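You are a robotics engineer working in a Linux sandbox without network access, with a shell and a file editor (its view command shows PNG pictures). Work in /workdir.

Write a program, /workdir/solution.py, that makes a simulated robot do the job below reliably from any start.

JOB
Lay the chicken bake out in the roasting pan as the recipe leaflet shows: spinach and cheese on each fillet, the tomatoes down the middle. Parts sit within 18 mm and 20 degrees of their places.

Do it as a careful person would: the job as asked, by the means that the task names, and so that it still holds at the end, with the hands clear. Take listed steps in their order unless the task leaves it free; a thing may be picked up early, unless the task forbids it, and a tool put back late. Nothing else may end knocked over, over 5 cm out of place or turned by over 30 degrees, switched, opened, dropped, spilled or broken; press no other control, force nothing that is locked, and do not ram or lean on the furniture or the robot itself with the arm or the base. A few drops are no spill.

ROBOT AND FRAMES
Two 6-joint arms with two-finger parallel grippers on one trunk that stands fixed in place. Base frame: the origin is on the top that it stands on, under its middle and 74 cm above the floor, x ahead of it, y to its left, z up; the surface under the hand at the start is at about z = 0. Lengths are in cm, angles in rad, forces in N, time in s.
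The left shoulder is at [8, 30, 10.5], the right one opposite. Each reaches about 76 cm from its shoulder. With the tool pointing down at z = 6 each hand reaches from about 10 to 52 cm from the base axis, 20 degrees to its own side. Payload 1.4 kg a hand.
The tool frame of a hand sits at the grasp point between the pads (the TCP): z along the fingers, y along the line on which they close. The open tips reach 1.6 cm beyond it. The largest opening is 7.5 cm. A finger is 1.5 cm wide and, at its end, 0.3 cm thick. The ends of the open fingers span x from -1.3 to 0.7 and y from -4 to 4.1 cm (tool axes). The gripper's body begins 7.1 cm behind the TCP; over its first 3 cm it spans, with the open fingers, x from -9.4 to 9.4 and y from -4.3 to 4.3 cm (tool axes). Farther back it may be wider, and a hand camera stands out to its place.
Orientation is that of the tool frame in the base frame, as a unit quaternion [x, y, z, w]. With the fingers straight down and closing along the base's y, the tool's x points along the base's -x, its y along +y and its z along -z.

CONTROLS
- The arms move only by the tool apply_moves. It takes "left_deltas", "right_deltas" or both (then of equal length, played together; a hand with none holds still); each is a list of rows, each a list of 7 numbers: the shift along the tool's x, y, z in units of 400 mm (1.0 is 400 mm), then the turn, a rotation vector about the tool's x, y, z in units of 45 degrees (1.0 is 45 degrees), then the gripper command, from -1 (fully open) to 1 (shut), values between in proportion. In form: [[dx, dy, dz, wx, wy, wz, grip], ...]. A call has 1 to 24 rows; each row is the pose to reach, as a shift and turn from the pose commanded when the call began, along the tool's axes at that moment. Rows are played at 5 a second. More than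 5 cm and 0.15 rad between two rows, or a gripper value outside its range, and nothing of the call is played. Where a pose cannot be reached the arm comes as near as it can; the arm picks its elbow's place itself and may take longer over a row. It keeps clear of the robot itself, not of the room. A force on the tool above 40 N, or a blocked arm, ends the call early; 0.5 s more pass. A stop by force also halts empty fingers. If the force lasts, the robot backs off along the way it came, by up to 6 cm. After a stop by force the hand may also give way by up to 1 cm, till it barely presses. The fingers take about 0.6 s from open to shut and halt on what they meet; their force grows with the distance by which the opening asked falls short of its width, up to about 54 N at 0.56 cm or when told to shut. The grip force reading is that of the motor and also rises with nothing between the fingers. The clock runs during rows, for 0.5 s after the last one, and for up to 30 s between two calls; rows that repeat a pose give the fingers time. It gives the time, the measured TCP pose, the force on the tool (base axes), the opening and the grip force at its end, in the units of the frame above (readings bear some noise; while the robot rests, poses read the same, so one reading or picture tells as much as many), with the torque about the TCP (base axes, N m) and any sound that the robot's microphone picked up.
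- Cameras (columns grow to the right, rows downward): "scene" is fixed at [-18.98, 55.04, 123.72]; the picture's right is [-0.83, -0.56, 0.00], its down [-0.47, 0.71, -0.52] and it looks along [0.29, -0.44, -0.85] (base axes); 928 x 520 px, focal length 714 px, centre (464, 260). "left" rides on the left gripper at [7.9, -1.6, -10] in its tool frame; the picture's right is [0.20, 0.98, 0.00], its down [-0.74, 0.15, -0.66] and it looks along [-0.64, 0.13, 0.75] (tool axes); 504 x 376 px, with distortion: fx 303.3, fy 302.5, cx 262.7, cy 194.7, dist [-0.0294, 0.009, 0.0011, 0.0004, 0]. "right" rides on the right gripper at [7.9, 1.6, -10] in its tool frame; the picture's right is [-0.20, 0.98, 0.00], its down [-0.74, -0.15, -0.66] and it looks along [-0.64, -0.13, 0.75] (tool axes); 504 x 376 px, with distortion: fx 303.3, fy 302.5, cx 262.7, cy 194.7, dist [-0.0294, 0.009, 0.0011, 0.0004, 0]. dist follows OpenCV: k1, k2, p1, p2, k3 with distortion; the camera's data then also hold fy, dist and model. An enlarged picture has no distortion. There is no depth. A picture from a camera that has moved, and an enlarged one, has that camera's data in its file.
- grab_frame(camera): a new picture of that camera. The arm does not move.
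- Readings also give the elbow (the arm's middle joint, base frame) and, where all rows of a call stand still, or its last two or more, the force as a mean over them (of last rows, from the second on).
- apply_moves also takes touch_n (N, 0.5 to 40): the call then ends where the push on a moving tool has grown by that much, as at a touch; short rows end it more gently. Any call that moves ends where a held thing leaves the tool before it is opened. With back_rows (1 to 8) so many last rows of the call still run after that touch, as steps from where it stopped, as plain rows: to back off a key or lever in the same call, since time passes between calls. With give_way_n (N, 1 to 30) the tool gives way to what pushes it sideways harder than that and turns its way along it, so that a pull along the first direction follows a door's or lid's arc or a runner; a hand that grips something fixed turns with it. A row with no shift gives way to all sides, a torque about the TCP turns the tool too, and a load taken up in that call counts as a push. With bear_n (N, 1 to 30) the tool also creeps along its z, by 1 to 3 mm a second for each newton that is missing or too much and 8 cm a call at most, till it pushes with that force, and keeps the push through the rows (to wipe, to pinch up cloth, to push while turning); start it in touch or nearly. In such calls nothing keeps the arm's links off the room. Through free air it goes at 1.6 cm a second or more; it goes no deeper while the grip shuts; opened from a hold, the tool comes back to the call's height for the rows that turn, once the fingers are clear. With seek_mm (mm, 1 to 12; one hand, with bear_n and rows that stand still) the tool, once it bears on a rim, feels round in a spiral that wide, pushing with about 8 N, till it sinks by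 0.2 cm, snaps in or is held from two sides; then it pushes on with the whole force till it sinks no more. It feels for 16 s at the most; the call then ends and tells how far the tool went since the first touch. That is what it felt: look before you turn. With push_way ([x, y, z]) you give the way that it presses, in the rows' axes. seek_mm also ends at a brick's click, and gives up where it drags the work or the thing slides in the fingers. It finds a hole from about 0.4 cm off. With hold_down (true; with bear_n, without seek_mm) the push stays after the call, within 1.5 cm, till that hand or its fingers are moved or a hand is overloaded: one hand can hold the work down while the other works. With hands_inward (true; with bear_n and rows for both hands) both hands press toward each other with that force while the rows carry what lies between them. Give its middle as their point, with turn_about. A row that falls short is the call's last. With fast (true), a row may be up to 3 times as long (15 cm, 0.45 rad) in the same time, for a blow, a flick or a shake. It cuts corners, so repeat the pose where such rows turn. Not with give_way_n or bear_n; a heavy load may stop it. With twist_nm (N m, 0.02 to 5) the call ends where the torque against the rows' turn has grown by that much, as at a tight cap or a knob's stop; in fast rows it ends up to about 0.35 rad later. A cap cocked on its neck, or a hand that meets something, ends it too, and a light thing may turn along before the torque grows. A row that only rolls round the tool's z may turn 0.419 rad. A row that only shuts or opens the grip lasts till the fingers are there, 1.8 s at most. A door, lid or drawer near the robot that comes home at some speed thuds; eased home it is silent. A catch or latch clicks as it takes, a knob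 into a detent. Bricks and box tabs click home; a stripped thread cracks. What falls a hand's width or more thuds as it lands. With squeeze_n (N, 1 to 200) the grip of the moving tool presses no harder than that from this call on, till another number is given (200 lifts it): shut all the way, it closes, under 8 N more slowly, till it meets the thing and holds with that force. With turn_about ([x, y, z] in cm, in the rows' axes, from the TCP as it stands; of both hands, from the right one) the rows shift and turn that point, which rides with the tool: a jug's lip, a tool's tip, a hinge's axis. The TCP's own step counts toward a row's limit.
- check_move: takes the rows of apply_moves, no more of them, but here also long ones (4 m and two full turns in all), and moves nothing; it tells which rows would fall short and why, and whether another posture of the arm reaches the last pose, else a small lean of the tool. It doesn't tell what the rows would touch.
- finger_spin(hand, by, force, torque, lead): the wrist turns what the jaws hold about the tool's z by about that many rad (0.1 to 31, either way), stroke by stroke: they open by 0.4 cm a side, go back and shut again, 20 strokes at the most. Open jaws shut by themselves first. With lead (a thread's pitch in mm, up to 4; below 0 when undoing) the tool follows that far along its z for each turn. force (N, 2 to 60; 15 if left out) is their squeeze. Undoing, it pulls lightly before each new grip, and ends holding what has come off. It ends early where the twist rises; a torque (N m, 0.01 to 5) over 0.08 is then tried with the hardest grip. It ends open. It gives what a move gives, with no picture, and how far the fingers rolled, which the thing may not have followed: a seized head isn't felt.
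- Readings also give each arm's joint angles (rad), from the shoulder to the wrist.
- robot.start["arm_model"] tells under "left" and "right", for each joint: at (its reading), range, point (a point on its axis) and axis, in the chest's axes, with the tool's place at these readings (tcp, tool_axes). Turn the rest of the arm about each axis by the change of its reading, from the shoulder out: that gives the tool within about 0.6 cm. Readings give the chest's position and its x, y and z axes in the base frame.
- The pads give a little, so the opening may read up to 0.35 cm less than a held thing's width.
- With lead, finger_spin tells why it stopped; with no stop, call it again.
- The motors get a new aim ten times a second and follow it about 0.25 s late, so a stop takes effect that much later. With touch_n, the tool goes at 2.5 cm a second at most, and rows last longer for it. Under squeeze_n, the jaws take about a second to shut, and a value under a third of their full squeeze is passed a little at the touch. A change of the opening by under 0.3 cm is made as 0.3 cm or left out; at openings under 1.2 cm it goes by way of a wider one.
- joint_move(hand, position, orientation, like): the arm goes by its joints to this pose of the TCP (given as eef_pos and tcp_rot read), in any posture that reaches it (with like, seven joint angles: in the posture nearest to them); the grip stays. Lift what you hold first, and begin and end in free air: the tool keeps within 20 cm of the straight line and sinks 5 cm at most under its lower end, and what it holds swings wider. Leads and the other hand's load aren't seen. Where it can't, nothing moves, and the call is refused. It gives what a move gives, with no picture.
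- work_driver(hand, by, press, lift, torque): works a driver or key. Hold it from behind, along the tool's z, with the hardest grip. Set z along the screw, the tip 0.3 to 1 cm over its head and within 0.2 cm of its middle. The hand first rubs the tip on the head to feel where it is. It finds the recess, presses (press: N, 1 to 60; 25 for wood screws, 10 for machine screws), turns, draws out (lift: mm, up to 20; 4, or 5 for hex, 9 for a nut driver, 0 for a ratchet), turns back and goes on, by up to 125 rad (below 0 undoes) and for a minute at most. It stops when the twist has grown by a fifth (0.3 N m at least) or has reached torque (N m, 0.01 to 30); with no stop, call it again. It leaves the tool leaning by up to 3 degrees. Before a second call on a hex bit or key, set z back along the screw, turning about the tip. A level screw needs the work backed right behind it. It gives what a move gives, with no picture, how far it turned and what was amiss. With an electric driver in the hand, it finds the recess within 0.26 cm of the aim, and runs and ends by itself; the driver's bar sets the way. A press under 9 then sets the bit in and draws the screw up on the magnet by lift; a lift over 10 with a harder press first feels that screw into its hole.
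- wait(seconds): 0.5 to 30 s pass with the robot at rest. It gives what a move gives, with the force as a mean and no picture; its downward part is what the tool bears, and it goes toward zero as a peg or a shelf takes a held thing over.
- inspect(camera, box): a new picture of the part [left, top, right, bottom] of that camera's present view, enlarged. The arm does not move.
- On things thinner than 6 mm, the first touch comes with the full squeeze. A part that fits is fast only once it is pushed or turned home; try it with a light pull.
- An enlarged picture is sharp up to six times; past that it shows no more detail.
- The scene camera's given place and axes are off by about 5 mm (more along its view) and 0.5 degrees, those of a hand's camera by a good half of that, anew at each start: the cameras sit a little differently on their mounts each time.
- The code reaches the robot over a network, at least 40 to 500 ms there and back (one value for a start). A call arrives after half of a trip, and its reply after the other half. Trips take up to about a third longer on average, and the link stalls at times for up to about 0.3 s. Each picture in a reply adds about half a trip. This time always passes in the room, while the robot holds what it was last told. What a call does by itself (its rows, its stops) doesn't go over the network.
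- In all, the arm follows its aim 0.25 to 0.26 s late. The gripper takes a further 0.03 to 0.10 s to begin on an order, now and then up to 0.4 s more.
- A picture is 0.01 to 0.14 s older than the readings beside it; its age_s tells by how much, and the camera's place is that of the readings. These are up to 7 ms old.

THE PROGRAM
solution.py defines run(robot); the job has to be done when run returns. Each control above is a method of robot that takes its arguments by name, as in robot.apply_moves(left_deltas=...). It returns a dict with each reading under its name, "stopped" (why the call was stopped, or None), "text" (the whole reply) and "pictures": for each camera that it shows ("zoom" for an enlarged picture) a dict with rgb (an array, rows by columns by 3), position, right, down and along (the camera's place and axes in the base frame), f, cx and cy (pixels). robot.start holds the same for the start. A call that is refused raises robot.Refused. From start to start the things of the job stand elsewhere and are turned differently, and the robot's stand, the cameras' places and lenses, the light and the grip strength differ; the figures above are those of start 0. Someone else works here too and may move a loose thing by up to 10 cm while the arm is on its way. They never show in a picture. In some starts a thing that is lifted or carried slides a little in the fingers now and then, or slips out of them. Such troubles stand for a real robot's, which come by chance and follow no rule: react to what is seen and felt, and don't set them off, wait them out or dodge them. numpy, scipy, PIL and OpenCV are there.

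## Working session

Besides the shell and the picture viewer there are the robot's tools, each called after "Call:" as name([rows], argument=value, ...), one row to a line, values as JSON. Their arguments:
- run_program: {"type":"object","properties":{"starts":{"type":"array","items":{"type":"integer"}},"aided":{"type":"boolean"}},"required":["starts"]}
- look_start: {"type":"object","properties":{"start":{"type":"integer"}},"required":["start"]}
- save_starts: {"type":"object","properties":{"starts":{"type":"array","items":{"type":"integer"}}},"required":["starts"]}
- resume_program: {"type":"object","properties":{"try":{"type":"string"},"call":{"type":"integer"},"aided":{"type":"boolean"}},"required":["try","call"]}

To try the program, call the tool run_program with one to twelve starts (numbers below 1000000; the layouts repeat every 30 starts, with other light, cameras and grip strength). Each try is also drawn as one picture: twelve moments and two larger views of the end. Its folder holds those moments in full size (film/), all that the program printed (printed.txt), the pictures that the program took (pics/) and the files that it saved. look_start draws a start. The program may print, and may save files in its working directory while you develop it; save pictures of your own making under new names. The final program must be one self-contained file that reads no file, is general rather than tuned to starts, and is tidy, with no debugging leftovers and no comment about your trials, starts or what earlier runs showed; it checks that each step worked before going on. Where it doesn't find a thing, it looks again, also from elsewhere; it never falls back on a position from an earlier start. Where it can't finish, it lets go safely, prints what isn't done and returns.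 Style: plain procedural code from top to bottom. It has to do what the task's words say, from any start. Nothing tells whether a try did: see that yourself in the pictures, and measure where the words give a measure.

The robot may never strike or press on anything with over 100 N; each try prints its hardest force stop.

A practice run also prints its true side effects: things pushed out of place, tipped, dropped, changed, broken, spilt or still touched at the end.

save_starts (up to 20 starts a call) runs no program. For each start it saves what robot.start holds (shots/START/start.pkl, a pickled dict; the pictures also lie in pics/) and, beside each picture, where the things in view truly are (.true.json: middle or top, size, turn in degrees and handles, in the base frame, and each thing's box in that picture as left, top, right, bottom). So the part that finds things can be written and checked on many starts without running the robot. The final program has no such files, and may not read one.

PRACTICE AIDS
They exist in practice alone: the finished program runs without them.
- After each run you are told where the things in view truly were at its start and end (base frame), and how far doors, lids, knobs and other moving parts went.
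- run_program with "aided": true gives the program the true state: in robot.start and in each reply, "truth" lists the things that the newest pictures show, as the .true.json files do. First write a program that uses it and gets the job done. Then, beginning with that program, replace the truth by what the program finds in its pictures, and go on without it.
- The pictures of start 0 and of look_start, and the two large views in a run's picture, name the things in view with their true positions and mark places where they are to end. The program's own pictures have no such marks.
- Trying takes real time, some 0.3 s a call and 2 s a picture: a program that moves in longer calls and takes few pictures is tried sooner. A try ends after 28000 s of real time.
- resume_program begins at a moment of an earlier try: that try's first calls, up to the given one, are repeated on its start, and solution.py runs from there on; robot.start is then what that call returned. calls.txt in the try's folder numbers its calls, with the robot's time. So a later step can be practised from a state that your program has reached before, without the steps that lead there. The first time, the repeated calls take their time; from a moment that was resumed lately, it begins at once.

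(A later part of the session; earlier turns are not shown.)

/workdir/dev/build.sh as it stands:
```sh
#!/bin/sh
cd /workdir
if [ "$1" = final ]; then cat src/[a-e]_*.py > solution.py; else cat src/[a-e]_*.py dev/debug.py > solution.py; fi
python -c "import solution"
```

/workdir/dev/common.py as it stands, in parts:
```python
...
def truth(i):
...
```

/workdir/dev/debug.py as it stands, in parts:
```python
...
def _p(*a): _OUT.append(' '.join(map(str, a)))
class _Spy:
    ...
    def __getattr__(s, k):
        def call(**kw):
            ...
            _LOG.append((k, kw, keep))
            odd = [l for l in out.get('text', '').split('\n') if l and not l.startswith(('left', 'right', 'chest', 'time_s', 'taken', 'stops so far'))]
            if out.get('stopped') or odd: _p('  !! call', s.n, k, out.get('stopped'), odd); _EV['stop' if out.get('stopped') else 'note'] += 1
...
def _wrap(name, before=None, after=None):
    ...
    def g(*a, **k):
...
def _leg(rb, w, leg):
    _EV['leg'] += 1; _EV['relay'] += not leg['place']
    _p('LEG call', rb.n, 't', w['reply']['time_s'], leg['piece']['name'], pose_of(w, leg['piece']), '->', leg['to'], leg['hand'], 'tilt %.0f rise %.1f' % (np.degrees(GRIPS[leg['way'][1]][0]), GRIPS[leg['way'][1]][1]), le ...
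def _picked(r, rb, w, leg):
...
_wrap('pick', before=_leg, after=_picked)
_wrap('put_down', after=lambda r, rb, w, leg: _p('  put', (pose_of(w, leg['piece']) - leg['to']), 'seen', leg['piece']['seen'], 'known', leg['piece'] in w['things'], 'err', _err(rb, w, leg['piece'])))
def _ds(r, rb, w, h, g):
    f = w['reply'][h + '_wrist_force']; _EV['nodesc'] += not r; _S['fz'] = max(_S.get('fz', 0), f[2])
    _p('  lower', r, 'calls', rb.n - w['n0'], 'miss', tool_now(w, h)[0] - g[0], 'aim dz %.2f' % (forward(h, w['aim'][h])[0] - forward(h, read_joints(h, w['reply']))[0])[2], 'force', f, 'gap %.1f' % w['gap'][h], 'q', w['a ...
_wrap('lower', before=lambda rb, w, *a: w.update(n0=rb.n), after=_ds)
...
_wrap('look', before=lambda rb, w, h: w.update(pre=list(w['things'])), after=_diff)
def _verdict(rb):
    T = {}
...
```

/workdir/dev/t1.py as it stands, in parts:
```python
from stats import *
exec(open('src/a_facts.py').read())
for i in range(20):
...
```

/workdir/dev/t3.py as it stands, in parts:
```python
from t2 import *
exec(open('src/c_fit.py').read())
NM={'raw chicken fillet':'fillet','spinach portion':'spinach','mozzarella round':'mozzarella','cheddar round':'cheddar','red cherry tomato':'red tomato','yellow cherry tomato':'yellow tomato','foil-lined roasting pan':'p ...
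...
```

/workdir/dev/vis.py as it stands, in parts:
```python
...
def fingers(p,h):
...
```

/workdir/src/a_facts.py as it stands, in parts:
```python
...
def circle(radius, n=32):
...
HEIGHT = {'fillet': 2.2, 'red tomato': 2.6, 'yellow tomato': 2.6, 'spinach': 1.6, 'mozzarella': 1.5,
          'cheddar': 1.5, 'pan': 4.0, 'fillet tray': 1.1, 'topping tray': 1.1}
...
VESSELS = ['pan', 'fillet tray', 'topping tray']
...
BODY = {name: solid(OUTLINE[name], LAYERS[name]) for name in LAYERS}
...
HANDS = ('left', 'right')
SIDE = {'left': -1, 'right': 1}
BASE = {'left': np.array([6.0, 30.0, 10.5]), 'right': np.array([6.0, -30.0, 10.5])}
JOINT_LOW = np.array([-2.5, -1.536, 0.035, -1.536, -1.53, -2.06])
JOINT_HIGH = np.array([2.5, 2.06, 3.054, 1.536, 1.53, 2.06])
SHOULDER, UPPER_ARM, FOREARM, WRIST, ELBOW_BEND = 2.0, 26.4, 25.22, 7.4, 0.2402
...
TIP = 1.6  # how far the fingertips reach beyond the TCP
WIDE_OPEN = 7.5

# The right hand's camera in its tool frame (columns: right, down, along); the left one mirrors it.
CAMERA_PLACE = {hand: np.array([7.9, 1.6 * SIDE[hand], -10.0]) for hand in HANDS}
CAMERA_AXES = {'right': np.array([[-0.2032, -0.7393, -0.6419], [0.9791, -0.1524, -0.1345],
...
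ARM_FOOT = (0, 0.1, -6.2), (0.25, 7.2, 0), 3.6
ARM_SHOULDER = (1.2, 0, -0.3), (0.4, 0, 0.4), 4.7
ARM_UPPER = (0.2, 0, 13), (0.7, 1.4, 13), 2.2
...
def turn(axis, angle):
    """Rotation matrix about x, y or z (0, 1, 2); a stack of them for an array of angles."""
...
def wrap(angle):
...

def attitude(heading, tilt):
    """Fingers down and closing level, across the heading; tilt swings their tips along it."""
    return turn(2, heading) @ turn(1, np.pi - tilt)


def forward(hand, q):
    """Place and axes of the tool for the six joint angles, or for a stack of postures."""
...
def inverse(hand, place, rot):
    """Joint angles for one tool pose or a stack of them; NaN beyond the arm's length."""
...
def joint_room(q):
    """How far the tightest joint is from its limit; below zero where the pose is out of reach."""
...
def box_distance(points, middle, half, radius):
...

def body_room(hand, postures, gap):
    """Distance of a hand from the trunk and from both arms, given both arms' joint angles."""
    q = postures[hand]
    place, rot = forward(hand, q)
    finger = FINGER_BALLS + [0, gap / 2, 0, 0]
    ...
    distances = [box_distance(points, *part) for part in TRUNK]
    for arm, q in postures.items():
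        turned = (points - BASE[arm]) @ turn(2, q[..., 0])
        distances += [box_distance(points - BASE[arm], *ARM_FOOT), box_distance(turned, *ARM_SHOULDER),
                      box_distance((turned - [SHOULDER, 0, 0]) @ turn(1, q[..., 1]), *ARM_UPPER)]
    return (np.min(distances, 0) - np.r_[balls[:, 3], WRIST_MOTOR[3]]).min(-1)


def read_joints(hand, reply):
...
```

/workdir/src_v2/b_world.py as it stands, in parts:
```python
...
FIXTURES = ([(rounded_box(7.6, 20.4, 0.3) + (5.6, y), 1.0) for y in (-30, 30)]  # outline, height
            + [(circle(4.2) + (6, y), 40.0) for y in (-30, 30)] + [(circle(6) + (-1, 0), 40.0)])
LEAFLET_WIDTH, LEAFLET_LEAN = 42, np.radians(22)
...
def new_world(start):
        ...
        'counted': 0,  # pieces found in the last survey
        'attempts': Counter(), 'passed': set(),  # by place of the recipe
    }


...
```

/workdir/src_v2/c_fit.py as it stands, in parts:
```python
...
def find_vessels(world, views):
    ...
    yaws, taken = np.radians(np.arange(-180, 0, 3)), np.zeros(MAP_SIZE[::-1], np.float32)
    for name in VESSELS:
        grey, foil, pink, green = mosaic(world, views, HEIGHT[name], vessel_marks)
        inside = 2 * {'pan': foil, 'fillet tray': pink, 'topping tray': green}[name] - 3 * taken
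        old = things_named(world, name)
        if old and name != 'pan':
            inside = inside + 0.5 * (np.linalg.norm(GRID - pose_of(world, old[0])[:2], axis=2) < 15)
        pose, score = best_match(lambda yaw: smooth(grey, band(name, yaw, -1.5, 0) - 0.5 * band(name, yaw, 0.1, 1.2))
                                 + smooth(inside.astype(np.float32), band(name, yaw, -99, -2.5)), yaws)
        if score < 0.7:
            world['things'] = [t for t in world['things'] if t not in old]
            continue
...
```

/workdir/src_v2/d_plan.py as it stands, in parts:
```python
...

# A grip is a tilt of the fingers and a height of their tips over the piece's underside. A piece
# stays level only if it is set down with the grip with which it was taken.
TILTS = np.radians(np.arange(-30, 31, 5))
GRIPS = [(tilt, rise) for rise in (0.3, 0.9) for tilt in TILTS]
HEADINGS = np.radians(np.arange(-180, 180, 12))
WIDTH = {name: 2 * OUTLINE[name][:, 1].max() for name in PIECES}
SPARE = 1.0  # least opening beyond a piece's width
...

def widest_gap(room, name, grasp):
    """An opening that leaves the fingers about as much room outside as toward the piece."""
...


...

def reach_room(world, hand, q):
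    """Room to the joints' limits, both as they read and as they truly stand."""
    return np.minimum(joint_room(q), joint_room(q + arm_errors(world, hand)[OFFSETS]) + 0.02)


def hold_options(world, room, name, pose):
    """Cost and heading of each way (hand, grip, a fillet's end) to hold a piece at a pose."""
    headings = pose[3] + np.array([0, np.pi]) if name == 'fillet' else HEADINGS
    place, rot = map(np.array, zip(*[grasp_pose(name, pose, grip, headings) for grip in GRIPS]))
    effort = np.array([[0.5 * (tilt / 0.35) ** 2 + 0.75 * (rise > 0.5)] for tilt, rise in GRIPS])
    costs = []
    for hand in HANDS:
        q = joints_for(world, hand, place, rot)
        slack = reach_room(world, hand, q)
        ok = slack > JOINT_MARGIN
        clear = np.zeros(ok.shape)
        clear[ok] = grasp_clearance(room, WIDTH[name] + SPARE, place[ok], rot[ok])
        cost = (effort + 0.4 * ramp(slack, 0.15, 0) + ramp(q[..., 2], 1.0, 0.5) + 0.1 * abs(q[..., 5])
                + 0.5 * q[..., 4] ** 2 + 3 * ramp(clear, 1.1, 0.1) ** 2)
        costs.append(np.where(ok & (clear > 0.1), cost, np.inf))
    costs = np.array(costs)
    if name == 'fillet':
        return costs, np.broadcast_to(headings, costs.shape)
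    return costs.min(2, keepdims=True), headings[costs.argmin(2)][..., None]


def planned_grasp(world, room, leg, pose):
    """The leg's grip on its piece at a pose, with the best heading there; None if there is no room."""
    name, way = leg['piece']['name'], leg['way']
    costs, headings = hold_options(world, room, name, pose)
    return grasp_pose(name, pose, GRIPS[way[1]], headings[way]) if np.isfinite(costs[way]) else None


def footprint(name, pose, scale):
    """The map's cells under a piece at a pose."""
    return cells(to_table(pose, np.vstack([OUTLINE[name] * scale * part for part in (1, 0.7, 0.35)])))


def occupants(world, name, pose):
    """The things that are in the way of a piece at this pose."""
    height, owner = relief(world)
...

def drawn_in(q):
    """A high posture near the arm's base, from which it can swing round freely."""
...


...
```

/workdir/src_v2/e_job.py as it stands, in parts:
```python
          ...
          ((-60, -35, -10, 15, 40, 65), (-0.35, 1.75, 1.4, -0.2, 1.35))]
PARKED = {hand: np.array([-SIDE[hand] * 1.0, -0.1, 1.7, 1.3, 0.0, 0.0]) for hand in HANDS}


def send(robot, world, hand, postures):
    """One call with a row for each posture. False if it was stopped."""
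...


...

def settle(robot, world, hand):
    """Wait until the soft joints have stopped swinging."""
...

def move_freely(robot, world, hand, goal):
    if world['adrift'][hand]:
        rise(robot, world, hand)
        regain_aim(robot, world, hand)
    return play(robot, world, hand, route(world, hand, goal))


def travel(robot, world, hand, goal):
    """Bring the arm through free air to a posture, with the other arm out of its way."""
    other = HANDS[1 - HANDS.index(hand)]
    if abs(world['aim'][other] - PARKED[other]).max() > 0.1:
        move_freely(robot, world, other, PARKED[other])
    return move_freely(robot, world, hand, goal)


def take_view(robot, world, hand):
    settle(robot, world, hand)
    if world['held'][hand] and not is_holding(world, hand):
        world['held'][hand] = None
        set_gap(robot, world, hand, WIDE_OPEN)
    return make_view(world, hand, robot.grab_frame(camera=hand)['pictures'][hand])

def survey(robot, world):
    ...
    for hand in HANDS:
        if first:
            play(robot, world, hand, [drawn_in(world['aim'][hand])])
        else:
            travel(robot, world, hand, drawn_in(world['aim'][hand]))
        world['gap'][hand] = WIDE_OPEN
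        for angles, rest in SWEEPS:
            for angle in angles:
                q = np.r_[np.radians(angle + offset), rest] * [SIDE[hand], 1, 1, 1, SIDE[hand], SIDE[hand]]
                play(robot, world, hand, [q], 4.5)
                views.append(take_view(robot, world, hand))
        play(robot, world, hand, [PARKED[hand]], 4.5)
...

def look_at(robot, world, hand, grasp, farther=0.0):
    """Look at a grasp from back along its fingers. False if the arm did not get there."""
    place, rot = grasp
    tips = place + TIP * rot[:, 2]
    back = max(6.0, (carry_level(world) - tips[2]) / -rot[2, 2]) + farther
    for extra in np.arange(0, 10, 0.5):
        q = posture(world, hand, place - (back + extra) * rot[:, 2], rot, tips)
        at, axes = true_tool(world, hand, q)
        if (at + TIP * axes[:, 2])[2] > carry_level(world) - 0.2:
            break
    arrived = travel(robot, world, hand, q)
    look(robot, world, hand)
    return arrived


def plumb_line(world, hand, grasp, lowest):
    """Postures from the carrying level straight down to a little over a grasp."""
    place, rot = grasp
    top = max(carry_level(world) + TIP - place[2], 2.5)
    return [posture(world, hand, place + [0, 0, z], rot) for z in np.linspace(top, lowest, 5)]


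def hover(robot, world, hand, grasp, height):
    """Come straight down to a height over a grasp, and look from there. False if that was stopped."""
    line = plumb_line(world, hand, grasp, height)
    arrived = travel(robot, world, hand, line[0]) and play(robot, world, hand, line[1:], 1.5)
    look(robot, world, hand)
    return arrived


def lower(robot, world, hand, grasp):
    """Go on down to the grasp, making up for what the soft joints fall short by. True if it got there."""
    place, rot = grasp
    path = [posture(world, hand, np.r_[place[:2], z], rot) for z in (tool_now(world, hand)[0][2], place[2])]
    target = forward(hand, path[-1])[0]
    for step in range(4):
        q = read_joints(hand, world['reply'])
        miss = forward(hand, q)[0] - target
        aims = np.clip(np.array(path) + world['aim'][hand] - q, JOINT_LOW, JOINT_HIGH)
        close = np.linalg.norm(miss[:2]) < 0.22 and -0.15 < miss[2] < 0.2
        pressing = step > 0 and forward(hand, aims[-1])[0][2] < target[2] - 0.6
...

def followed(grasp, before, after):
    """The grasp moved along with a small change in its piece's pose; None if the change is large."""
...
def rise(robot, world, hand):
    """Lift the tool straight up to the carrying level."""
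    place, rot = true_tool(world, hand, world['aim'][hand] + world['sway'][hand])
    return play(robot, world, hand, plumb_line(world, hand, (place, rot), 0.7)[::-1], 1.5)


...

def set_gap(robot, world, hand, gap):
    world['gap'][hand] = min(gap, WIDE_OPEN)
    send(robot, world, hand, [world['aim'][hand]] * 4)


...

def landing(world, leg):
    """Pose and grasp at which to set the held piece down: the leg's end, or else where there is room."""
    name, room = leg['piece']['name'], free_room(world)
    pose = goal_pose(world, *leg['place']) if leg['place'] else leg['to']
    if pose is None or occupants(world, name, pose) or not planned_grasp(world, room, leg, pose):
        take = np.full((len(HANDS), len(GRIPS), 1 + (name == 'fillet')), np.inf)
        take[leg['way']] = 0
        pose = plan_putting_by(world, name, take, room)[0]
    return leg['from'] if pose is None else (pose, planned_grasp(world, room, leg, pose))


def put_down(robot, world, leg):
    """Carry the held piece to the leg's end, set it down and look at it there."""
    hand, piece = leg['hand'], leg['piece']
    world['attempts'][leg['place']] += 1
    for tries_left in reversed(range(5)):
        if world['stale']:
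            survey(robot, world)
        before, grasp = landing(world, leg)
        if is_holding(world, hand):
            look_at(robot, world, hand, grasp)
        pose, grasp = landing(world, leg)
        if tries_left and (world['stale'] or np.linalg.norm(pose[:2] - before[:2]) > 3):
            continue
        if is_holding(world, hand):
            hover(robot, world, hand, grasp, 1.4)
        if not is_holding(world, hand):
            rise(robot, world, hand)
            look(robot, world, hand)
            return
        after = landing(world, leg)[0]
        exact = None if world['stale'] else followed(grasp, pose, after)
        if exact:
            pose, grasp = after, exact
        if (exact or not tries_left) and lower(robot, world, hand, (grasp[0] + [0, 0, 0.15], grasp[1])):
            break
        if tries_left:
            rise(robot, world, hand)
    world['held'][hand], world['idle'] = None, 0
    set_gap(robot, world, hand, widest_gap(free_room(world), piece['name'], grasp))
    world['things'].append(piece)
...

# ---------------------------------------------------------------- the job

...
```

```bash
cd /workdir && cp -r src src_v3 && python - <<'E'
import re
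def sub(f,a,b,n=1):
    s=open(f).read(); assert s.count(a)>=1,(f,a); assert n!=1 or s.count(a)==1,(f,a,s.count(a)); open(f,'w').write(s.replace(a,b))
A='src/a_facts.py'
sub(A,"WIDE_OPEN = 7.5\n","WIDE_OPEN = 7.5\nINWARD_SWING = 1.55  # any farther round, the arm would meet the trunk\nPARKED = {hand: np.array([-SIDE[hand] * 1.0, -0.1, 1.7, 1.3, 0.0, 0.0]) for hand in HANDS}\n")
sub(A,'''def attitude(heading, tilt):
    """Fingers down and closing level, across the heading; tilt swings their tips along it."""
    return turn(2, heading) @ turn(1, np.pi - tilt)
''','''def attitude(heading, tilt, cant):
    """Fingers down and closing across the heading; tilt swings their tips along it, cant across it."""
    return turn(2, heading) @ turn(0, cant) @ turn(1, np.pi - tilt)
''')
sub(A,'''def body_room(hand, postures, gap):
    """Distance of a hand from the trunk and from both arms, given both arms' joint angles."""
    q = postures[hand]
''','''def body_room(hand, q, gap):
    """Distance of a hand from the trunk, from its own arm and from the other one, parked."""
''')
sub(A,'''    for arm, q in postures.items():
        turned = (points - BASE[arm]) @ turn(2, q[..., 0])
        distances += [box_distance(points - BASE[arm], *ARM_FOOT), box_distance(turned, *ARM_SHOULDER),
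                      box_distance((turned - [SHOULDER, 0, 0]) @ turn(1, q[..., 1]), *ARM_UPPER)]
''','''    for arm, joints in {**PARKED, hand: q}.items():
        turned = (points - BASE[arm]) @ turn(2, joints[..., 0])
        raised = (turned - [SHOULDER, 0, 0]) @ turn(1, joints[..., 1])
        distances += [box_distance(points - BASE[arm], *ARM_FOOT), box_distance(turned, *ARM_SHOULDER),
                      box_distance(raised, *ARM_UPPER)]
''')
B='src/b_world.py'
sub(B,'''            + [(circle(4.2) + (6, y), 40.0) for y in (-30, 30)] + [(circle(6) + (-1, 0), 40.0)])''',
'''            + [(circle(3.5) + (6, y), 15.0) for y in (-30, 30)]
            + [(circle(5), 9.0), (circle(2) + (-1, 0), 40.0)])''')
sub(B,'''        'attempts': Counter(), 'passed': set(),  # by place of the recipe
''','''        'attempts': Counter(), 'passed': set(),  # by place of the recipe
        'baulked': [],  # hand and tool pose of each grasp that did not work
''')
C='src/c_fit.py'
D='src/d_plan.py'
s=open(D).read()
s=s.replace('''# A grip is a tilt of the fingers and a height of their tips over the piece's underside. A piece
# stays level only if it is set down with the grip with which it was taken.
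TILTS = np.radians(np.arange(-30, 31, 5))
GRIPS = [(tilt, rise) for rise in (0.3, 0.9) for tilt in TILTS]
HEADINGS = np.radians(np.arange(-180, 180, 12))
''','''# A grip is a tilt and a cant of the fingers, and a height of their tips over the piece's underside.
# A piece stays level only if it is set down with the grip with which it was taken. The steeply
# tilted and the canted grips are for pieces that lie close to an arm's foot.
GRIPS = [(np.radians(tilt), np.radians(cant), rise) for tilt, cant, rise in
         [*product(range(-30, 31, 5), [0], [0.3, 0.9]), *product([-35, -40], [0], [0.3]),
          *product([-20, -30, -40], [-9, 9], [0.2])]]
HEADINGS = np.radians(np.arange(-180, 180, 8))
''')
a=s.index('def widest_gap'); b=s.index('def planned_grasp')
s=s[:a]+'''def reach_room(world, hand, q):
    """Room to the joints' limits, both as they read and as they truly stand."""
    truly = q + arm_errors(world, hand)[OFFSETS]
    return np.fmin(np.minimum(joint_room(q), joint_room(truly) + 0.02), INWARD_SWING - SIDE[hand] * q[..., 0])


def self_room(world, hand, q, gap):
    """The hand's distance from the robot, both as the joints read and as they truly stand."""
    truly = inverse(hand, *true_tool(world, hand, q))
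    return np.fmin(body_room(hand, q, gap), body_room(hand, truly, gap))


def widest_gap(world, hand, room, name, grasp):
    """An opening that leaves the fingers about as much room outside as toward the piece."""
    q = joints_for(world, hand, *grasp)
    for spare in (2.4, 2.0, 1.6, 1.3):
        gap = WIDTH[name] + spare
        if grasp_clearance(room, gap, *grasp) > spare / 2 - 0.3 and self_room(world, hand, q, gap) > 1.2:
            return gap
    return WIDTH[name] + SPARE


def grasp_pose(name, pose, grip, heading):
    """The tool's pose that holds a piece at this pose between the ends of the pads."""
    tilt, cant, rise = grip
    rot = attitude(heading, tilt, cant)
    rise += 0.2 * name.endswith('tomato') + (WIDTH[name] + SPARE) / 2 * abs(np.sin(cant))
    pinch = pose[:3] + [0, 0, rise + 0.7 * abs(np.sin(tilt)) + 0.6 * np.cos(tilt)]
    return pinch - rot[..., 2] * (TIP - 0.6), rot


def way_up(hand, place, rot):
    """The shift for each cm of lift from a grasp: straight up, but back along the fingers by the arm's foot."""
    out, back = (place - BASE[hand])[..., :2], rot[..., 2] / rot[..., 2:, 2]
    slanted = (np.linalg.norm(out, axis=-1) < 16) & ((out * back[..., :2]).sum(-1) > 0)
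    return np.where(slanted[..., None], back, [0.0, 0.0, 1.0])


def hold_costs(world, hand, room, name, place, rot):
    """How awkward each of these grasps is for an arm; infinite where it has no room or cannot reach."""
    q, gap = joints_for(world, hand, place, rot), WIDTH[name] + SPARE
    slack = reach_room(world, hand, q)
    clear, body = np.zeros((2, *slack.shape))
    ok = slack > JOINT_MARGIN
    clear[ok] = grasp_clearance(room, gap, place[ok], rot[ok])
    ok &= clear > 0.1
    lifted = joints_for(world, hand, place[ok] + 5 * way_up(hand, place[ok], rot[ok]), rot[ok])
    body[ok] = np.fmin(self_room(world, hand, q[ok], gap), self_room(world, hand, lifted, gap))
    cost = (0.4 * ramp(slack, 0.15, 0) + ramp(q[..., 2], 1.0, 0.5) + 0.1 * abs(q[..., 5]) + 0.5 * q[..., 4] ** 2
            + 3 * ramp(clear, 1.1, 0.1) ** 2 + 20 * ramp(body, 2.2, -0.8) ** 2)
    for arm, at, axes in world['baulked']:
        apart = np.linalg.norm(place - at, axis=-1) + 10 * np.linalg.norm(rot - axes, axis=(-2, -1))
        cost += 5 * ramp(apart, 6, 0) * (arm == hand)
    return np.where(ok & (body > -0.8), cost, np.inf)


def hold_options(world, room, name, pose):
    """Cost and heading of each way (hand, grip, a fillet's end) to hold a piece at a pose."""
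    headings = pose[3] + np.array([0, np.pi]) if name == 'fillet' else HEADINGS
    place, rot = map(np.array, zip(*[grasp_pose(name, pose, grip, headings) for grip in GRIPS]))
    effort = np.array([[0.5 * (tilt / 0.35) ** 2 + 20 * abs(cant) + 0.75 * (rise > 0.5)]
                       for tilt, cant, rise in GRIPS])
    costs = effort + np.array([hold_costs(world, hand, room, name, place, rot) for hand in HANDS])
    if name == 'fillet':
        return costs, np.broadcast_to(headings, costs.shape)
    return costs.min(2, keepdims=True), headings[costs.argmin(2)][..., None]


'''+s[b:]
a=s.index('def drawn_in')
s=s[:a]+'''def drawn_in(hand, q):
    """A high posture near the arm's base, from which it can swing round freely."""
    return np.array([SIDE[hand] * min(SIDE[hand] * q[0], 1.1), 0.0, 1.6, 1.4, 0.0, q[5]])


def route(world, hand, goal, margin):
    """Postures that lead from the arm's present one to the goal, clear of everything by the margin."""
    start, room, gap = world['aim'][hand], free_room(world), world['gap'][hand]
    hull = gripper_points(gap)
    if world['held'][hand]:
        hull = np.vstack([hull, world['held'][hand]['points']])

    def shortfall(via):
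        path = joint_path([start, *via, goal])
        place, rot = true_tool(world, hand, path)
        clear = np.array([clearance(room, hull, place, rot, 0.8), self_room(world, hand, path, gap)])
        needed = margin
        for end in (0, -1):
            gone = np.linalg.norm(place - place[end], axis=1)
            needed = np.minimum(needed, clear[:, [end]] - 0.2 + 0.1 * gone)
        return (np.maximum(needed - clear, 0) ** 2).sum()

    def backed(q):
        place, rot = true_tool(world, hand, q)
        return posture(world, hand, place + 6 * way_up(hand, place, rot), rot)

    middle = (start + goal) / 2
    first, halfway, last = (drawn_in(hand, q) for q in (start, middle, goal))
    vias = [[], [0.65 * middle + 0.35 * halfway], [halfway], [first, last]]
    vias += [[backed(start), *via, backed(goal)] for via in vias]
    best = np.inf, []
    for via in vias:
        best = min(best, (shortfall(via), via), key=lambda option: option[0])
        if best[0] == 0:
            break
    return [*best[1], goal]

'''
open(D,'w').write(s)

E='src/e_job.py'
s=open(E).read()
s=s.replace("PARKED = {hand: np.array([-SIDE[hand] * 1.0, -0.1, 1.7, 1.3, 0.0, 0.0]) for hand in HANDS}\n","")
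a=s.index('def send'); b=s.index('def settle')
s=s[:a]+'''def send(robot, world, hand, postures, insist=False):
    """One call with a row for each posture. False if the arm did not get to the last one.

    Rows that would fall short are played only if the caller insists. Such rows, like a stop, change
    the commanded pose that later rows count from, so the arm is then adrift.
    """
    origin, axes = forward(hand, world['aim'][hand])
    place, rot = forward(hand, np.array(postures))
    grip = 1.0 if world['held'][hand] else 1 - 2 * world['gap'][hand] / WIDE_OPEN
    rows = np.c_[(place - origin) @ axes / 40, Rotation.from_matrix(axes.T @ rot).as_rotvec() / (np.pi / 4),
                 np.full(len(place), grip)]
    deltas = {hand + '_deltas': rows.tolist()}
    try:
        short = 'fall short' in robot.check_move(**deltas)['text']
        if short and not insist:
            return False
        world['reply'] = robot.apply_moves(**deltas, squeeze_n=SQUEEZE)
    except robot.Refused:
        return False
    q = read_joints(hand, world['reply'])
    at, axes = forward(hand, q)
    astray = np.linalg.norm(at - place[-1]) > 1.6 or np.linalg.norm(axes - rot[-1]) > 0.1
    if world['reply']['stopped'] or short or astray:
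        world['aim'][hand], world['adrift'][hand] = q, True
        return False
    world['aim'][hand] = postures[-1]
    return True


def play(robot, world, hand, postures, step=4.0, insist=False):
    """Move the arm through the postures, easing in and out. False if it did not get there."""
    path = joint_path([world['aim'][hand], *postures])
    place, rot = forward(hand, path)
    shift = np.linalg.norm(np.diff(place, axis=0), axis=1)
    angle = Rotation.from_matrix(np.swapaxes(rot[:-1], 1, 2) @ rot[1:]).magnitude()
    rows = np.r_[0, np.cumsum(np.maximum(shift / step, angle / 0.13))]
    calls = int(rows[-1] / 14) + 1
    time = np.linspace(0, 1, int(1.5 * rows[-1] / calls) + 4)[1:]
    for k in range(calls):
        marks = (k + time ** 2 * (3 - 2 * time)) * rows[-1] / calls
        postures = np.stack([np.interp(marks, rows, joint) for joint in path.T], 1)
        if not send(robot, world, hand, postures, insist):
            return False
    return True


def set_gap(robot, world, hand, gap):
    world['gap'][hand] = min(gap, WIDE_OPEN)
    send(robot, world, hand, [world['aim'][hand]] * 4, insist=True)


def open_wide(robot, world, hand):
    if not world['held'][hand] and world['gap'][hand] < WIDE_OPEN:
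        set_gap(robot, world, hand, WIDE_OPEN)


'''+s[b:]
a=s.index('def move_freely'); b=s.index('def take_view')
s=s[:a]+'''def move_freely(robot, world, hand, goal):
    """Bring the arm through free air to a posture, by a wider way where one is barred."""
    for margin in (1.5, 3.0, 4.5):
        if world['adrift'][hand]:
            rise(robot, world, hand)
            regain_aim(robot, world, hand)
        if play(robot, world, hand, route(world, hand, goal, margin)):
            return True
        if world['reply']['stopped']:
            break
    return False


def travel(robot, world, hand, goal):
    """Park the other arm, then bring this one to a posture. False if either did not get there."""
    other = HANDS[1 - HANDS.index(hand)]
    parked = abs(world['aim'][other] - PARKED[other]).max() < 0.1
    return (parked or move_freely(robot, world, other, PARKED[other])) and move_freely(robot, world, hand, goal)


'''+s[b:]
s=s.replace('''        world['held'][hand] = None
        set_gap(robot, world, hand, WIDE_OPEN)
    return make_view''','''        world['held'][hand] = None
        set_gap(robot, world, hand, world['gap'][hand] + SPARE)
    return make_view''')
s=s.replace('''        if first:
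            play(robot, world, hand, [drawn_in(world['aim'][hand])])
        else:
            travel(robot, world, hand, drawn_in(world['aim'][hand]))
        world['gap'][hand] = WIDE_OPEN
''','''        if first:
            play(robot, world, hand, [drawn_in(hand, world['aim'][hand])])
        else:
            travel(robot, world, hand, drawn_in(hand, world['aim'][hand]))
        open_wide(robot, world, hand)
''')
s=s.replace('''                play(robot, world, hand, [q], 4.5)
                views''','''                if not play(robot, world, hand, [q], 4.5):
                    move_freely(robot, world, hand, q)
                views''')
a=s.index('def look_at'); b=s.index('def followed')
s=s[:a]+'''def look_at(robot, world, hand, grasp, farther=0.0):
    """Look at a grasp from back along its fingers. False if the arm did not get there."""
    place, rot = grasp
    tips = place + TIP * rot[:, 2]
    back = max(6.0, (carry_level(world) - tips[2]) / -rot[2, 2]) + farther
    options = np.array([posture(world, hand, place - (back + extra) * rot[:, 2], rot, tips)
                        for extra in np.arange(0, 10, 0.5)])
    at, axes = true_tool(world, hand, options)
    spare = np.minimum((at + TIP * axes[..., 2])[:, 2] + 0.2 - carry_level(world),
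                       self_room(world, hand, options, WIDE_OPEN) - 1.5)
    arrived = travel(robot, world, hand, options[np.minimum(spare, 0).argmax()])
    if arrived:
        open_wide(robot, world, hand)
    look(robot, world, hand)
    return arrived


def over(world, hand, grasp, height):
    """The posture at a height over a grasp, on the way up from it."""
    place, rot = grasp
    return posture(world, hand, place + height * way_up(hand, place, rot), rot)


def way_down(world, hand, grasp, lowest):
    """Postures from the carrying level down to a little over a grasp."""
    top = max(carry_level(world) + TIP - grasp[0][2], 2.5)
    return [over(world, hand, grasp, height) for height in np.linspace(top, lowest, 5)]


def hover(robot, world, hand, grasp, height):
    """Come down to a height over a grasp, and look from there. False if the arm did not get there."""
    line = way_down(world, hand, grasp, height)
    arrived = travel(robot, world, hand, line[0]) and play(robot, world, hand, line[1:], 1.5)
    look(robot, world, hand)
    return arrived


def lower(robot, world, hand, grasp):
    """Go on down to the grasp, making up for what the soft joints fall short by. True if it got there."""
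    path = [over(world, hand, grasp, height) for height in (tool_now(world, hand)[0][2] - grasp[0][2], 0)]
    target = forward(hand, path[-1])[0]
    for step in range(4):
        q = read_joints(hand, world['reply'])
        miss = forward(hand, q)[0] - target
        aims = np.clip(np.array(path) + world['aim'][hand] - q, JOINT_LOW, JOINT_HIGH)
        beyond = forward(hand, aims[-1])[0] - target
        close = np.linalg.norm(miss[:2]) < 0.22 and -0.15 < miss[2] < 0.2
        pressing = step > 0 and (beyond[2] < -0.6 or np.linalg.norm(beyond[:2]) > 1.2)
        if close or pressing or step == 3:
            break
        if not play(robot, world, hand, aims, 0.6):
            return False
        settle(robot, world, hand)
        path = path[-1:]
    return np.linalg.norm(miss[:2]) < 0.6 and miss[2] < 0.7


'''+s[b:]
s=s.replace('''    """Lift the tool straight up to the carrying level."""
    place, rot = true_tool(world, hand, world['aim'][hand] + world['sway'][hand])
    return play(robot, world, hand, plumb_line(world, hand, (place, rot), 0.7)[::-1], 1.5)
''','''    """Lift the tool to the carrying level."""
    here = true_tool(world, hand, world['aim'][hand] + world['sway'][hand])
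    play(robot, world, hand, way_down(world, hand, here, 0.7)[::-1], 1.5, insist=True)
''')
a=s.index('def set_gap(robot, world, hand, gap):\n    world[\'gap\'][hand] = min(gap, WIDE_OPEN)\n    send(robot, world, hand, [world[\'aim\'][hand]] * 4)\n'); b=s.index('def landing')
s=s[:a]+'''def back_off(robot, world, hand, grasp):
    """Give up a grasp that did not work, so that another one is chosen next time."""
    world['baulked'].append((hand, *grasp))
    rise(robot, world, hand)


def close_on(robot, world, hand, piece):
    """Shut the fingers gently on a piece. False, with the fingers open again, if they did not get it."""
    name, gap = piece['name'], world['gap'][hand]
    place, rot = tool_now(world, hand)
    world['held'][hand] = {'name': name, 'points': (to_table(pose_of(world, piece), BODY[name]) - place) @ rot}
    world['gap'][hand] = WIDTH[name]
    send(robot, world, hand, [world['aim'][hand]] * 8, insist=True)
    if not is_holding(world, hand):
        world['held'][hand] = None
        set_gap(robot, world, hand, gap)
    return bool(world['held'][hand])


def pick(robot, world, leg):
    """Look at the leg's piece, take it and lift it. True if the hand then holds it."""
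    hand, piece = leg['hand'], leg['piece']
    name, pose = piece['name'], pose_of(world, piece)
    grasp = planned_grasp(world, free_room(world, [piece]), leg, pose)
    for farther in (0, 4):
        if not look_at(robot, world, hand, grasp, farther):
            back_off(robot, world, hand, grasp)
            return False
        if world['stale'] or piece not in world['things']:
            return False
        if piece['seen']:
            break
    turned, pose = abs(wrap(pose_of(world, piece)[3] - pose[3])) > 1, pose_of(world, piece)
    room = free_room(world, [piece])
    grasp = planned_grasp(world, room, leg, pose)
    if grasp is None or turned or load_on(world, piece):
        return False
    set_gap(robot, world, hand, widest_gap(world, hand, room, name, grasp))
    arrived = hover(robot, world, hand, grasp, HEIGHT[name] + 0.7)
    exact = piece in world['things'] and followed(grasp, pose, pose_of(world, piece))
    if arrived and not exact:
        rise(robot, world, hand)
        return False
    world['idle'] = 0
    if not (arrived and lower(robot, world, hand, exact) and close_on(robot, world, hand, piece)):
        back_off(robot, world, hand, grasp)
        return False
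    rise(robot, world, hand)
    world['things'].remove(piece)
    leg['from'] = pose_of(world, piece), exact
    return True


'''+s[b:]
a=s.index('def landing'); b=s.index('# ---------------------------------------------------------------- the job')
s=s[:a]+'''def landing(world, leg):
    """Pose and grasp at which to set the held piece down: the leg's end, or else where there is room."""
    name, room = leg['piece']['name'], free_room(world)
    pose = goal_pose(world, *leg['place']) if leg['place'] else leg['to']
    if pose is None or occupants(world, name, pose) or not planned_grasp(world, room, leg, pose):
        take = np.full((len(HANDS), len(GRIPS), 1 + (name == 'fillet')), np.inf)
        take[leg['way']] = 0
        pose = plan_putting_by(world, name, take, room)[0]
    return leg['from'] if pose is None else (pose, planned_grasp(world, room, leg, pose))


def bring_down(robot, world, leg, last_try):
    """One try at bringing the held piece down at its landing. Its pose and grasp there, or None."""
    hand = leg['hand']
    if world['stale']:
        survey(robot, world)
    before, grasp = landing(world, leg)
    if is_holding(world, hand):
        look_at(robot, world, hand, grasp)
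    pose, grasp = landing(world, leg)
    changed = world['stale'] or np.linalg.norm(pose[:2] - before[:2]) > 3
    if not is_holding(world, hand) or (changed and not last_try):
        return None
    arrived = hover(robot, world, hand, grasp, 1.4)
    after = landing(world, leg)[0]
    exact = not world['stale'] and followed(grasp, pose, after)
    if exact:
        pose, grasp = after, exact
    if not is_holding(world, hand) or (arrived and not exact and not last_try):
        rise(robot, world, hand)
        return None
    if (arrived and lower(robot, world, hand, (grasp[0] + [0, 0, 0.15], grasp[1]))) or last_try:
        return pose, grasp
    back_off(robot, world, hand, grasp)
    return None


def put_down(robot, world, leg):
    """Carry the held piece to the leg's end, or failing that put it by, and look at it there."""
    hand, piece = leg['hand'], leg['piece']
    world['attempts'][leg['place']] += 1
    for tries_left in reversed(range(8)):
        if tries_left == 3:
            leg.update(place=None, to=None)
        landed = bring_down(robot, world, leg, tries_left == 0)
        if not is_holding(world, hand):
            look(robot, world, hand)
            return
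        if landed:
            break
    pose, grasp = landed
    world['held'][hand], world['idle'] = None, 0
    set_gap(robot, world, hand, widest_gap(world, hand, free_room(world), piece['name'], grasp))
    world['things'].append(piece)
    reset_thing(world, piece, pose)
    rise(robot, world, hand)
    for farther in (0, 4):
        look_at(robot, world, hand, grasp, farther)
        if piece['seen'] or piece not in world['things']:
            break


'''+s[b:]
open(E,'w').write(s)
E
grep -n "plumb_line\|TILTS\|attitude(" src/*.py dev/debug.py
```

```text
src/a_facts.py:130:def attitude(heading, tilt, cant):
src/d_plan.py:82:    rot = attitude(heading, tilt, cant)
```

```bash
cd /workdir && python - <<'E'
def sub(f,a,b):
    s=open(f).read(); assert s.count(a)==1,(f,a,s.count(a)); open(f,'w').write(s.replace(a,b))
C='src/c_fit.py'
sub(C,"""    for name in VESSELS:
        grey, foil""","""    for name in sorted(VESSELS, key=lambda name: not things_named(world, name)):
        grey, foil""")
sub(C,"""        if old and name != 'pan':
            inside = inside + 0.5 * (np.linalg.norm(GRID - pose_of(world, old[0])[:2], axis=2) < 15)
        pose, score = best_match(lambda yaw: smooth(grey, band(name, yaw, -1.5, 0) - 0.5 * band(name, yaw, 0.1, 1.2))
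                                 + smooth(inside.astype(np.float32), band(name, yaw, -99, -2.5)), yaws)
""","""        near = np.linalg.norm(GRID - pose_of(world, old[0])[:2], axis=2) < 15 if old else 1

        def likeness(yaw):
            rim = smooth(grey, band(name, yaw, -1.5, 0) - 0.5 * band(name, yaw, 0.1, 1.2))
            return near * (rim + smooth(inside, band(name, yaw, -99, -2.5)))

        pose, score = best_match(likeness, yaws)
""")
sub(C,"        if score < 0.7:\n","        if score < (0.4 if old else 0.7):\n")
D='src/d_plan.py'
sub(D,"    return np.fmin(np.minimum(joint_room(q), joint_room(truly) + 0.02), INWARD_SWING - SIDE[hand] * q[..., 0])\n",
"    return np.min([joint_room(q), joint_room(truly) + 0.02, INWARD_SWING - SIDE[hand] * q[..., 0]], 0)\n")
E='src/e_job.py'
s=open(E).read()
a=s.index("        if first:\n            play"); b=s.index("        if first:\n            calibrate_mount")
s=s[:a]+'''        travel(robot, world, hand, drawn_in(hand, world['aim'][hand]))
        open_wide(robot, world, hand)
        for angles, rest in SWEEPS:
            for angle in angles:
                q = np.r_[np.radians(angle + offset), rest] * [SIDE[hand], 1, 1, 1, SIDE[hand], SIDE[hand]]
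                travel(robot, world, hand, q)
                views.append(take_view(robot, world, hand))
        travel(robot, world, hand, PARKED[hand])
'''+s[b:]
open(E,'w').write(s)
sub(E,"""        pose = plan_putting_by(world, name, take, room)[0]
    return leg['from']""","""        pose = plan_putting_by(world, name, take, room)[0]
        leg.update(place=None, to=pose)
    return leg['from']""")
sub('dev/debug.py',"'tilt %.0f rise %.1f' % (np.degrees(GRIPS[leg['way'][1]][0]), GRIPS[leg['way'][1]][1])","'tilt %.0f cant %.0f rise %.1f' % (*np.degrees(GRIPS[leg['way'][1]][:2]), GRIPS[leg['way'][1]][2])")
sub('dev/debug.py',"(pose_of(w, leg['piece']) - leg['to'])","(pose_of(w, leg['piece']) - (0 if leg['to'] is None else leg['to']))")
sub('dev/debug.py',"""            odd = [l for l""","""            odd = [out['text']] * ('fall short' in out['text']) if k == 'check_move' else [l for l""")
s=open('dev/debug.py').read()
s=s.replace("def _verdict(rb):","""def _bo(rb, w, h, g):
    _EV['baulk'] += 1; _p('  BAULK call', rb.n, h, g[0], 'self', self_room(w, h, joints_for(w, h, *g), w['gap'][h]).round(1))
_wrap('back_off', before=_bo)
def _ra(rb, w, h): _EV['adrift'] += 1; _p('  ADRIFT call', rb.n, h)
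_wrap('regain_aim', before=_ra)
def _verdict(rb):""").replace("'gap %.1f' % w['gap'][h], 'q', w['aim'][h])","'gap %.1f' % w['gap'][h], 'q', w['aim'][h], 'self %.1f' % self_room(w, h, w['aim'][h], w['gap'][h]))")
open('dev/debug.py','w').write(s)
E
dev/build.sh; cd dev; ls; cat t12.py | head -60
```

```text
a.png
aim.py
b.png
bound.pkl
build.sh
c1.py
c2.py
c3.npy
c3.py
c4.py
c5.py
c6.py
c7.npy
c7.py
c8.py
cam_008_start16.pkl
cam_009_start16.pkl
cam_011_start16.pkl
cams.pkl
common.py
cov.py
cov2.py
cov3.py
crops.py
d1.py
debug.py
edges.pkl
exp1.py
exp2.py
exp3.py
exp5.py
exp6.py
exp7.py
fitmodel.py
kin.py
leaflet_rect.png
moves.py
o.png
red.py
rp.py
s0.png
s1.png
s2.png
sheet.py
stats.py
t1.py
t10.py
t11.py
t12.py
t12b.py
t13.py
t14.py
t15.py
t16.py
t17.py
t18.py
t19.py
t2.py
t20.py
t21.py
t3.py
t4.py
t5.py
t6.py
t7.py
t8.py
t9.py
txt.py
vis.py
from rp import *
from scipy.optimize import least_squares
s,log=loadlog(sys.argv[1]);w=new_world(s);V=list(views_of(s,log))
V0=V[:32]
for h in HANDS: calibrate_mount(w,h,[v for v in V0 if v['hand']==h])
observe_table(w,V0)
out=[];ves={t['name']:pose_of(w,t) for t in things_named(w,*VESSELS)}
for v in V:
    u=dict(w,things=[],x=w['x'][:48],cov=w['cov'][:48,:48]);h=v['hand'];v['sway']=np.zeros(6)
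    tcp=true_tool(w,h,v['q'])[0]
    for t in v['truth']:
        if np.linalg.norm(np.array(t['centre'])-tcp)>3.5: add_thing(u,NM[t['name']],tpose(t),[.05]*4)
    maps=relief(u);cam0=cam=camera(w,v);x=np.zeros(6)
    def mv(x): Q=Rotation.from_rotvec(x[:3]).as_matrix();return tcp+Q@(cam0[0]-tcp)+x[3:],Q@cam0[1]
    for re in ((30,14,6),(14,8,5),(6,4)):
        F=[fit_outline(v,mv(x),maps,t['name'],t['at'],pose_of(u,t),re) for t in u['things']];F=[f for f in F if is_seen(f)]
        if len(F)<1: break
        r=least_squares(lambda x:np.r_[misses(v,mv(x),F,u['x'],arm_errors(w,h))/2,x/([.03]*3+[1]*3)],x,loss='soft_l1',f_scale=.5);x=r.x
    else:
        p=v['pic'];t,R=forward(h,v['q']);dp=p['position']-(t+R@CAMERA_PLACE[h])
        out.append((v['n'],h,v['q'],x,cam0,F and [(f['name'],pose_of(u,[t for t in u['things'] if t['at']==f['at']][0]),f['local'],f['edge'],f['normal']) for f in F],v['lens']))

pickle.dump((w['x'][:48],w['home'],out),open(f'dev/cam_{sys.argv[1]}.pkl','wb'))
```

```bash
cd /workdir && sed -i 's/if score < (0.4 if old else 0.7):/if score < 0.7:/' src/c_fit.py && dev/build.sh && cd dev && grep -l "next_leg\|plan_move" t*.py && cat $(grep -l "next_leg" t*.py | tail -1)
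```

```text
t11.py
```

```bash
cd /workdir/dev && cat t11.py; grep -l "plan_move" t*.py;  python - <<'E'
from common import *
for i in (0,14,19):
    print([ (t['name'][:9],t['centre'],t['yaw']) for t in truth(i)])
E
```

```text
from common import *
import time
from solution import *
from stats import alltruth
NM={'raw chicken fillet':'fillet','spinach portion':'spinach','mozzarella round':'mozzarella','cheddar round':'cheddar','red cherry tomato':'red tomato','yellow cherry tomato':'yellow tomato','foil-lined roasting pan':'pan','steel tray':'topping tray','white tray':'fillet tray'}
for f in sys.argv[1:]:
    s,log=pickle.load(open(f,'rb'));w=new_world(s);V=[]
    for l in log:
        if l['h'] in HANDS: w['reply']=l['r'];V.append(make_view(w,l['h'],l['g']['pictures'][l['h']]))
    for h in HANDS: calibrate_mount(w,h,[v for v in V if v['hand']==h])
    S=[s for v in V for s in spot_pieces(w,v)];calibrate_roughly(w,S);find_vessels(w,V);observe(w,V,S);print(f,len(w['things']))
    for it in range(40):
        P=open_places(w)
        if not P: break
        name,spot=P[0];t=time.time();leg=plan_move(w,loose_pieces(w,name),goal_pose(w,name,spot))
        if leg is None: print('NO WAY',name,spot);break
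        print('  ',name[:6],pose_of(w,leg['piece'])[:2].round(),'->',leg['to'][:2].round(),leg['hand'][0],np.degrees(GRIPS[leg['way'][1]][0]).round(),GRIPS[leg['way'][1]][1],'' if leg['final'] else 'RELAY','%.1fs'%(time.time()-t))
        reset_thing(w,leg['piece'],leg['to'],[.1]*4)
t11.py
[('foil-line', [31.3, -7.6, 2.0], -87.0), ('raw chick', [35.3, 30.3, 1.5], 7.0), ('spinach p', [42.3, -30.3, 1.2], -90.0), ('mozzarell', [42.4, -36.0, 1.2], -93.0), ('red cherr', [28.9, -44.7, 1.7], -90.0), ('raw chick', [37.0, 21.5, 1.5], -165.0), ('spinach p', [35.6, -30.3, 1.2], -40.0), ('cheddar r', [28.9, -37.7, 1.2], -90.0), ('yellow ch', [44.6, -45.3, 1.7], -38.0), ('raw chick', [21.9, 27.7, 1.5], 15.0), ('spinach p', [28.9, -30.3, 1.2], 10.0), ('yellow ch', [33.4, -43.7, 1.7], 11.0), ('raw chick', [23.7, 18.8, 1.5], -173.0), ('spinach p', [22.2, -30.3, 1.2], 60.0), ('mozzarell', [35.6, -37.7, 1.2], -90.0), ('steel tra', [32.3, -37.5, 0.6], -90.0)]
[('foil-line', [36.4, 3.2, 2.0], -90.0), ('raw chick', [42.9, 38.5, 1.5], -1.0), ('spinach p', [47.3, -20.3, 1.2], -90.0), ('mozzarell', [47.3, -27.7, 1.2], -90.0), ('red cherr', [33.9, -34.7, 1.7], -90.0), ('raw chick', [43.4, 29.5, 1.5], -173.0), ('spinach p', [40.6, -20.3, 1.2], -40.0), ('cheddar r', [33.9, -27.7, 1.2], -90.0), ('yellow ch', [47.3, -34.7, 1.7], -90.0), ('raw chick', [29.3, 37.8, 1.5], 7.0), ('spinach p', [33.9, -20.3, 1.2], 10.0), ('cheddar r', [27.2, -27.7, 1.2], -90.0), ('yellow ch', [40.6, -34.7, 1.7], -90.0), ('raw chick', [27.9, 28.6, 1.5], -166.0), ('spinach p', [27.2, -20.3, 1.2], 60.0), ('mozzarell', [40.1, -29.1, 1.2], -131.0)]
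[('foil-line', [36.0, 2.3, 2.0], -87.0), ('raw chick', [41.1, 37.6, 1.5], 0.0), ('spinach p', [47.2, -20.9, 1.2], -90.0), ('mozzarell', [47.2, -28.3, 1.2], -90.0), ('red cherr', [33.8, -35.3, 1.7], -90.0), ('raw chick', [41.7, 28.6, 1.5], -172.0), ('spinach p', [40.5, -20.9, 1.2], -40.0), ('cheddar r', [34.1, -29.8, 1.2], 26.0), ('yellow ch', [48.1, -37.3, 1.7], 166.0), ('raw chick', [25.3, 35.6, 1.5], -5.0), ('spinach p', [33.8, -20.9, 1.2], 10.0), ('cheddar r', [14.2, -33.7, 0.8], 108.0), ('yellow ch', [43.2, -36.1, 1.7], -108.0), ('raw chick', [28.2, 27.7, 1.5], -180.0), ('spinach p', [26.4, -23.5, 1.2], -109.0), ('mozzarell', [40.5, -28.3, 1.2], -90.0)]
```

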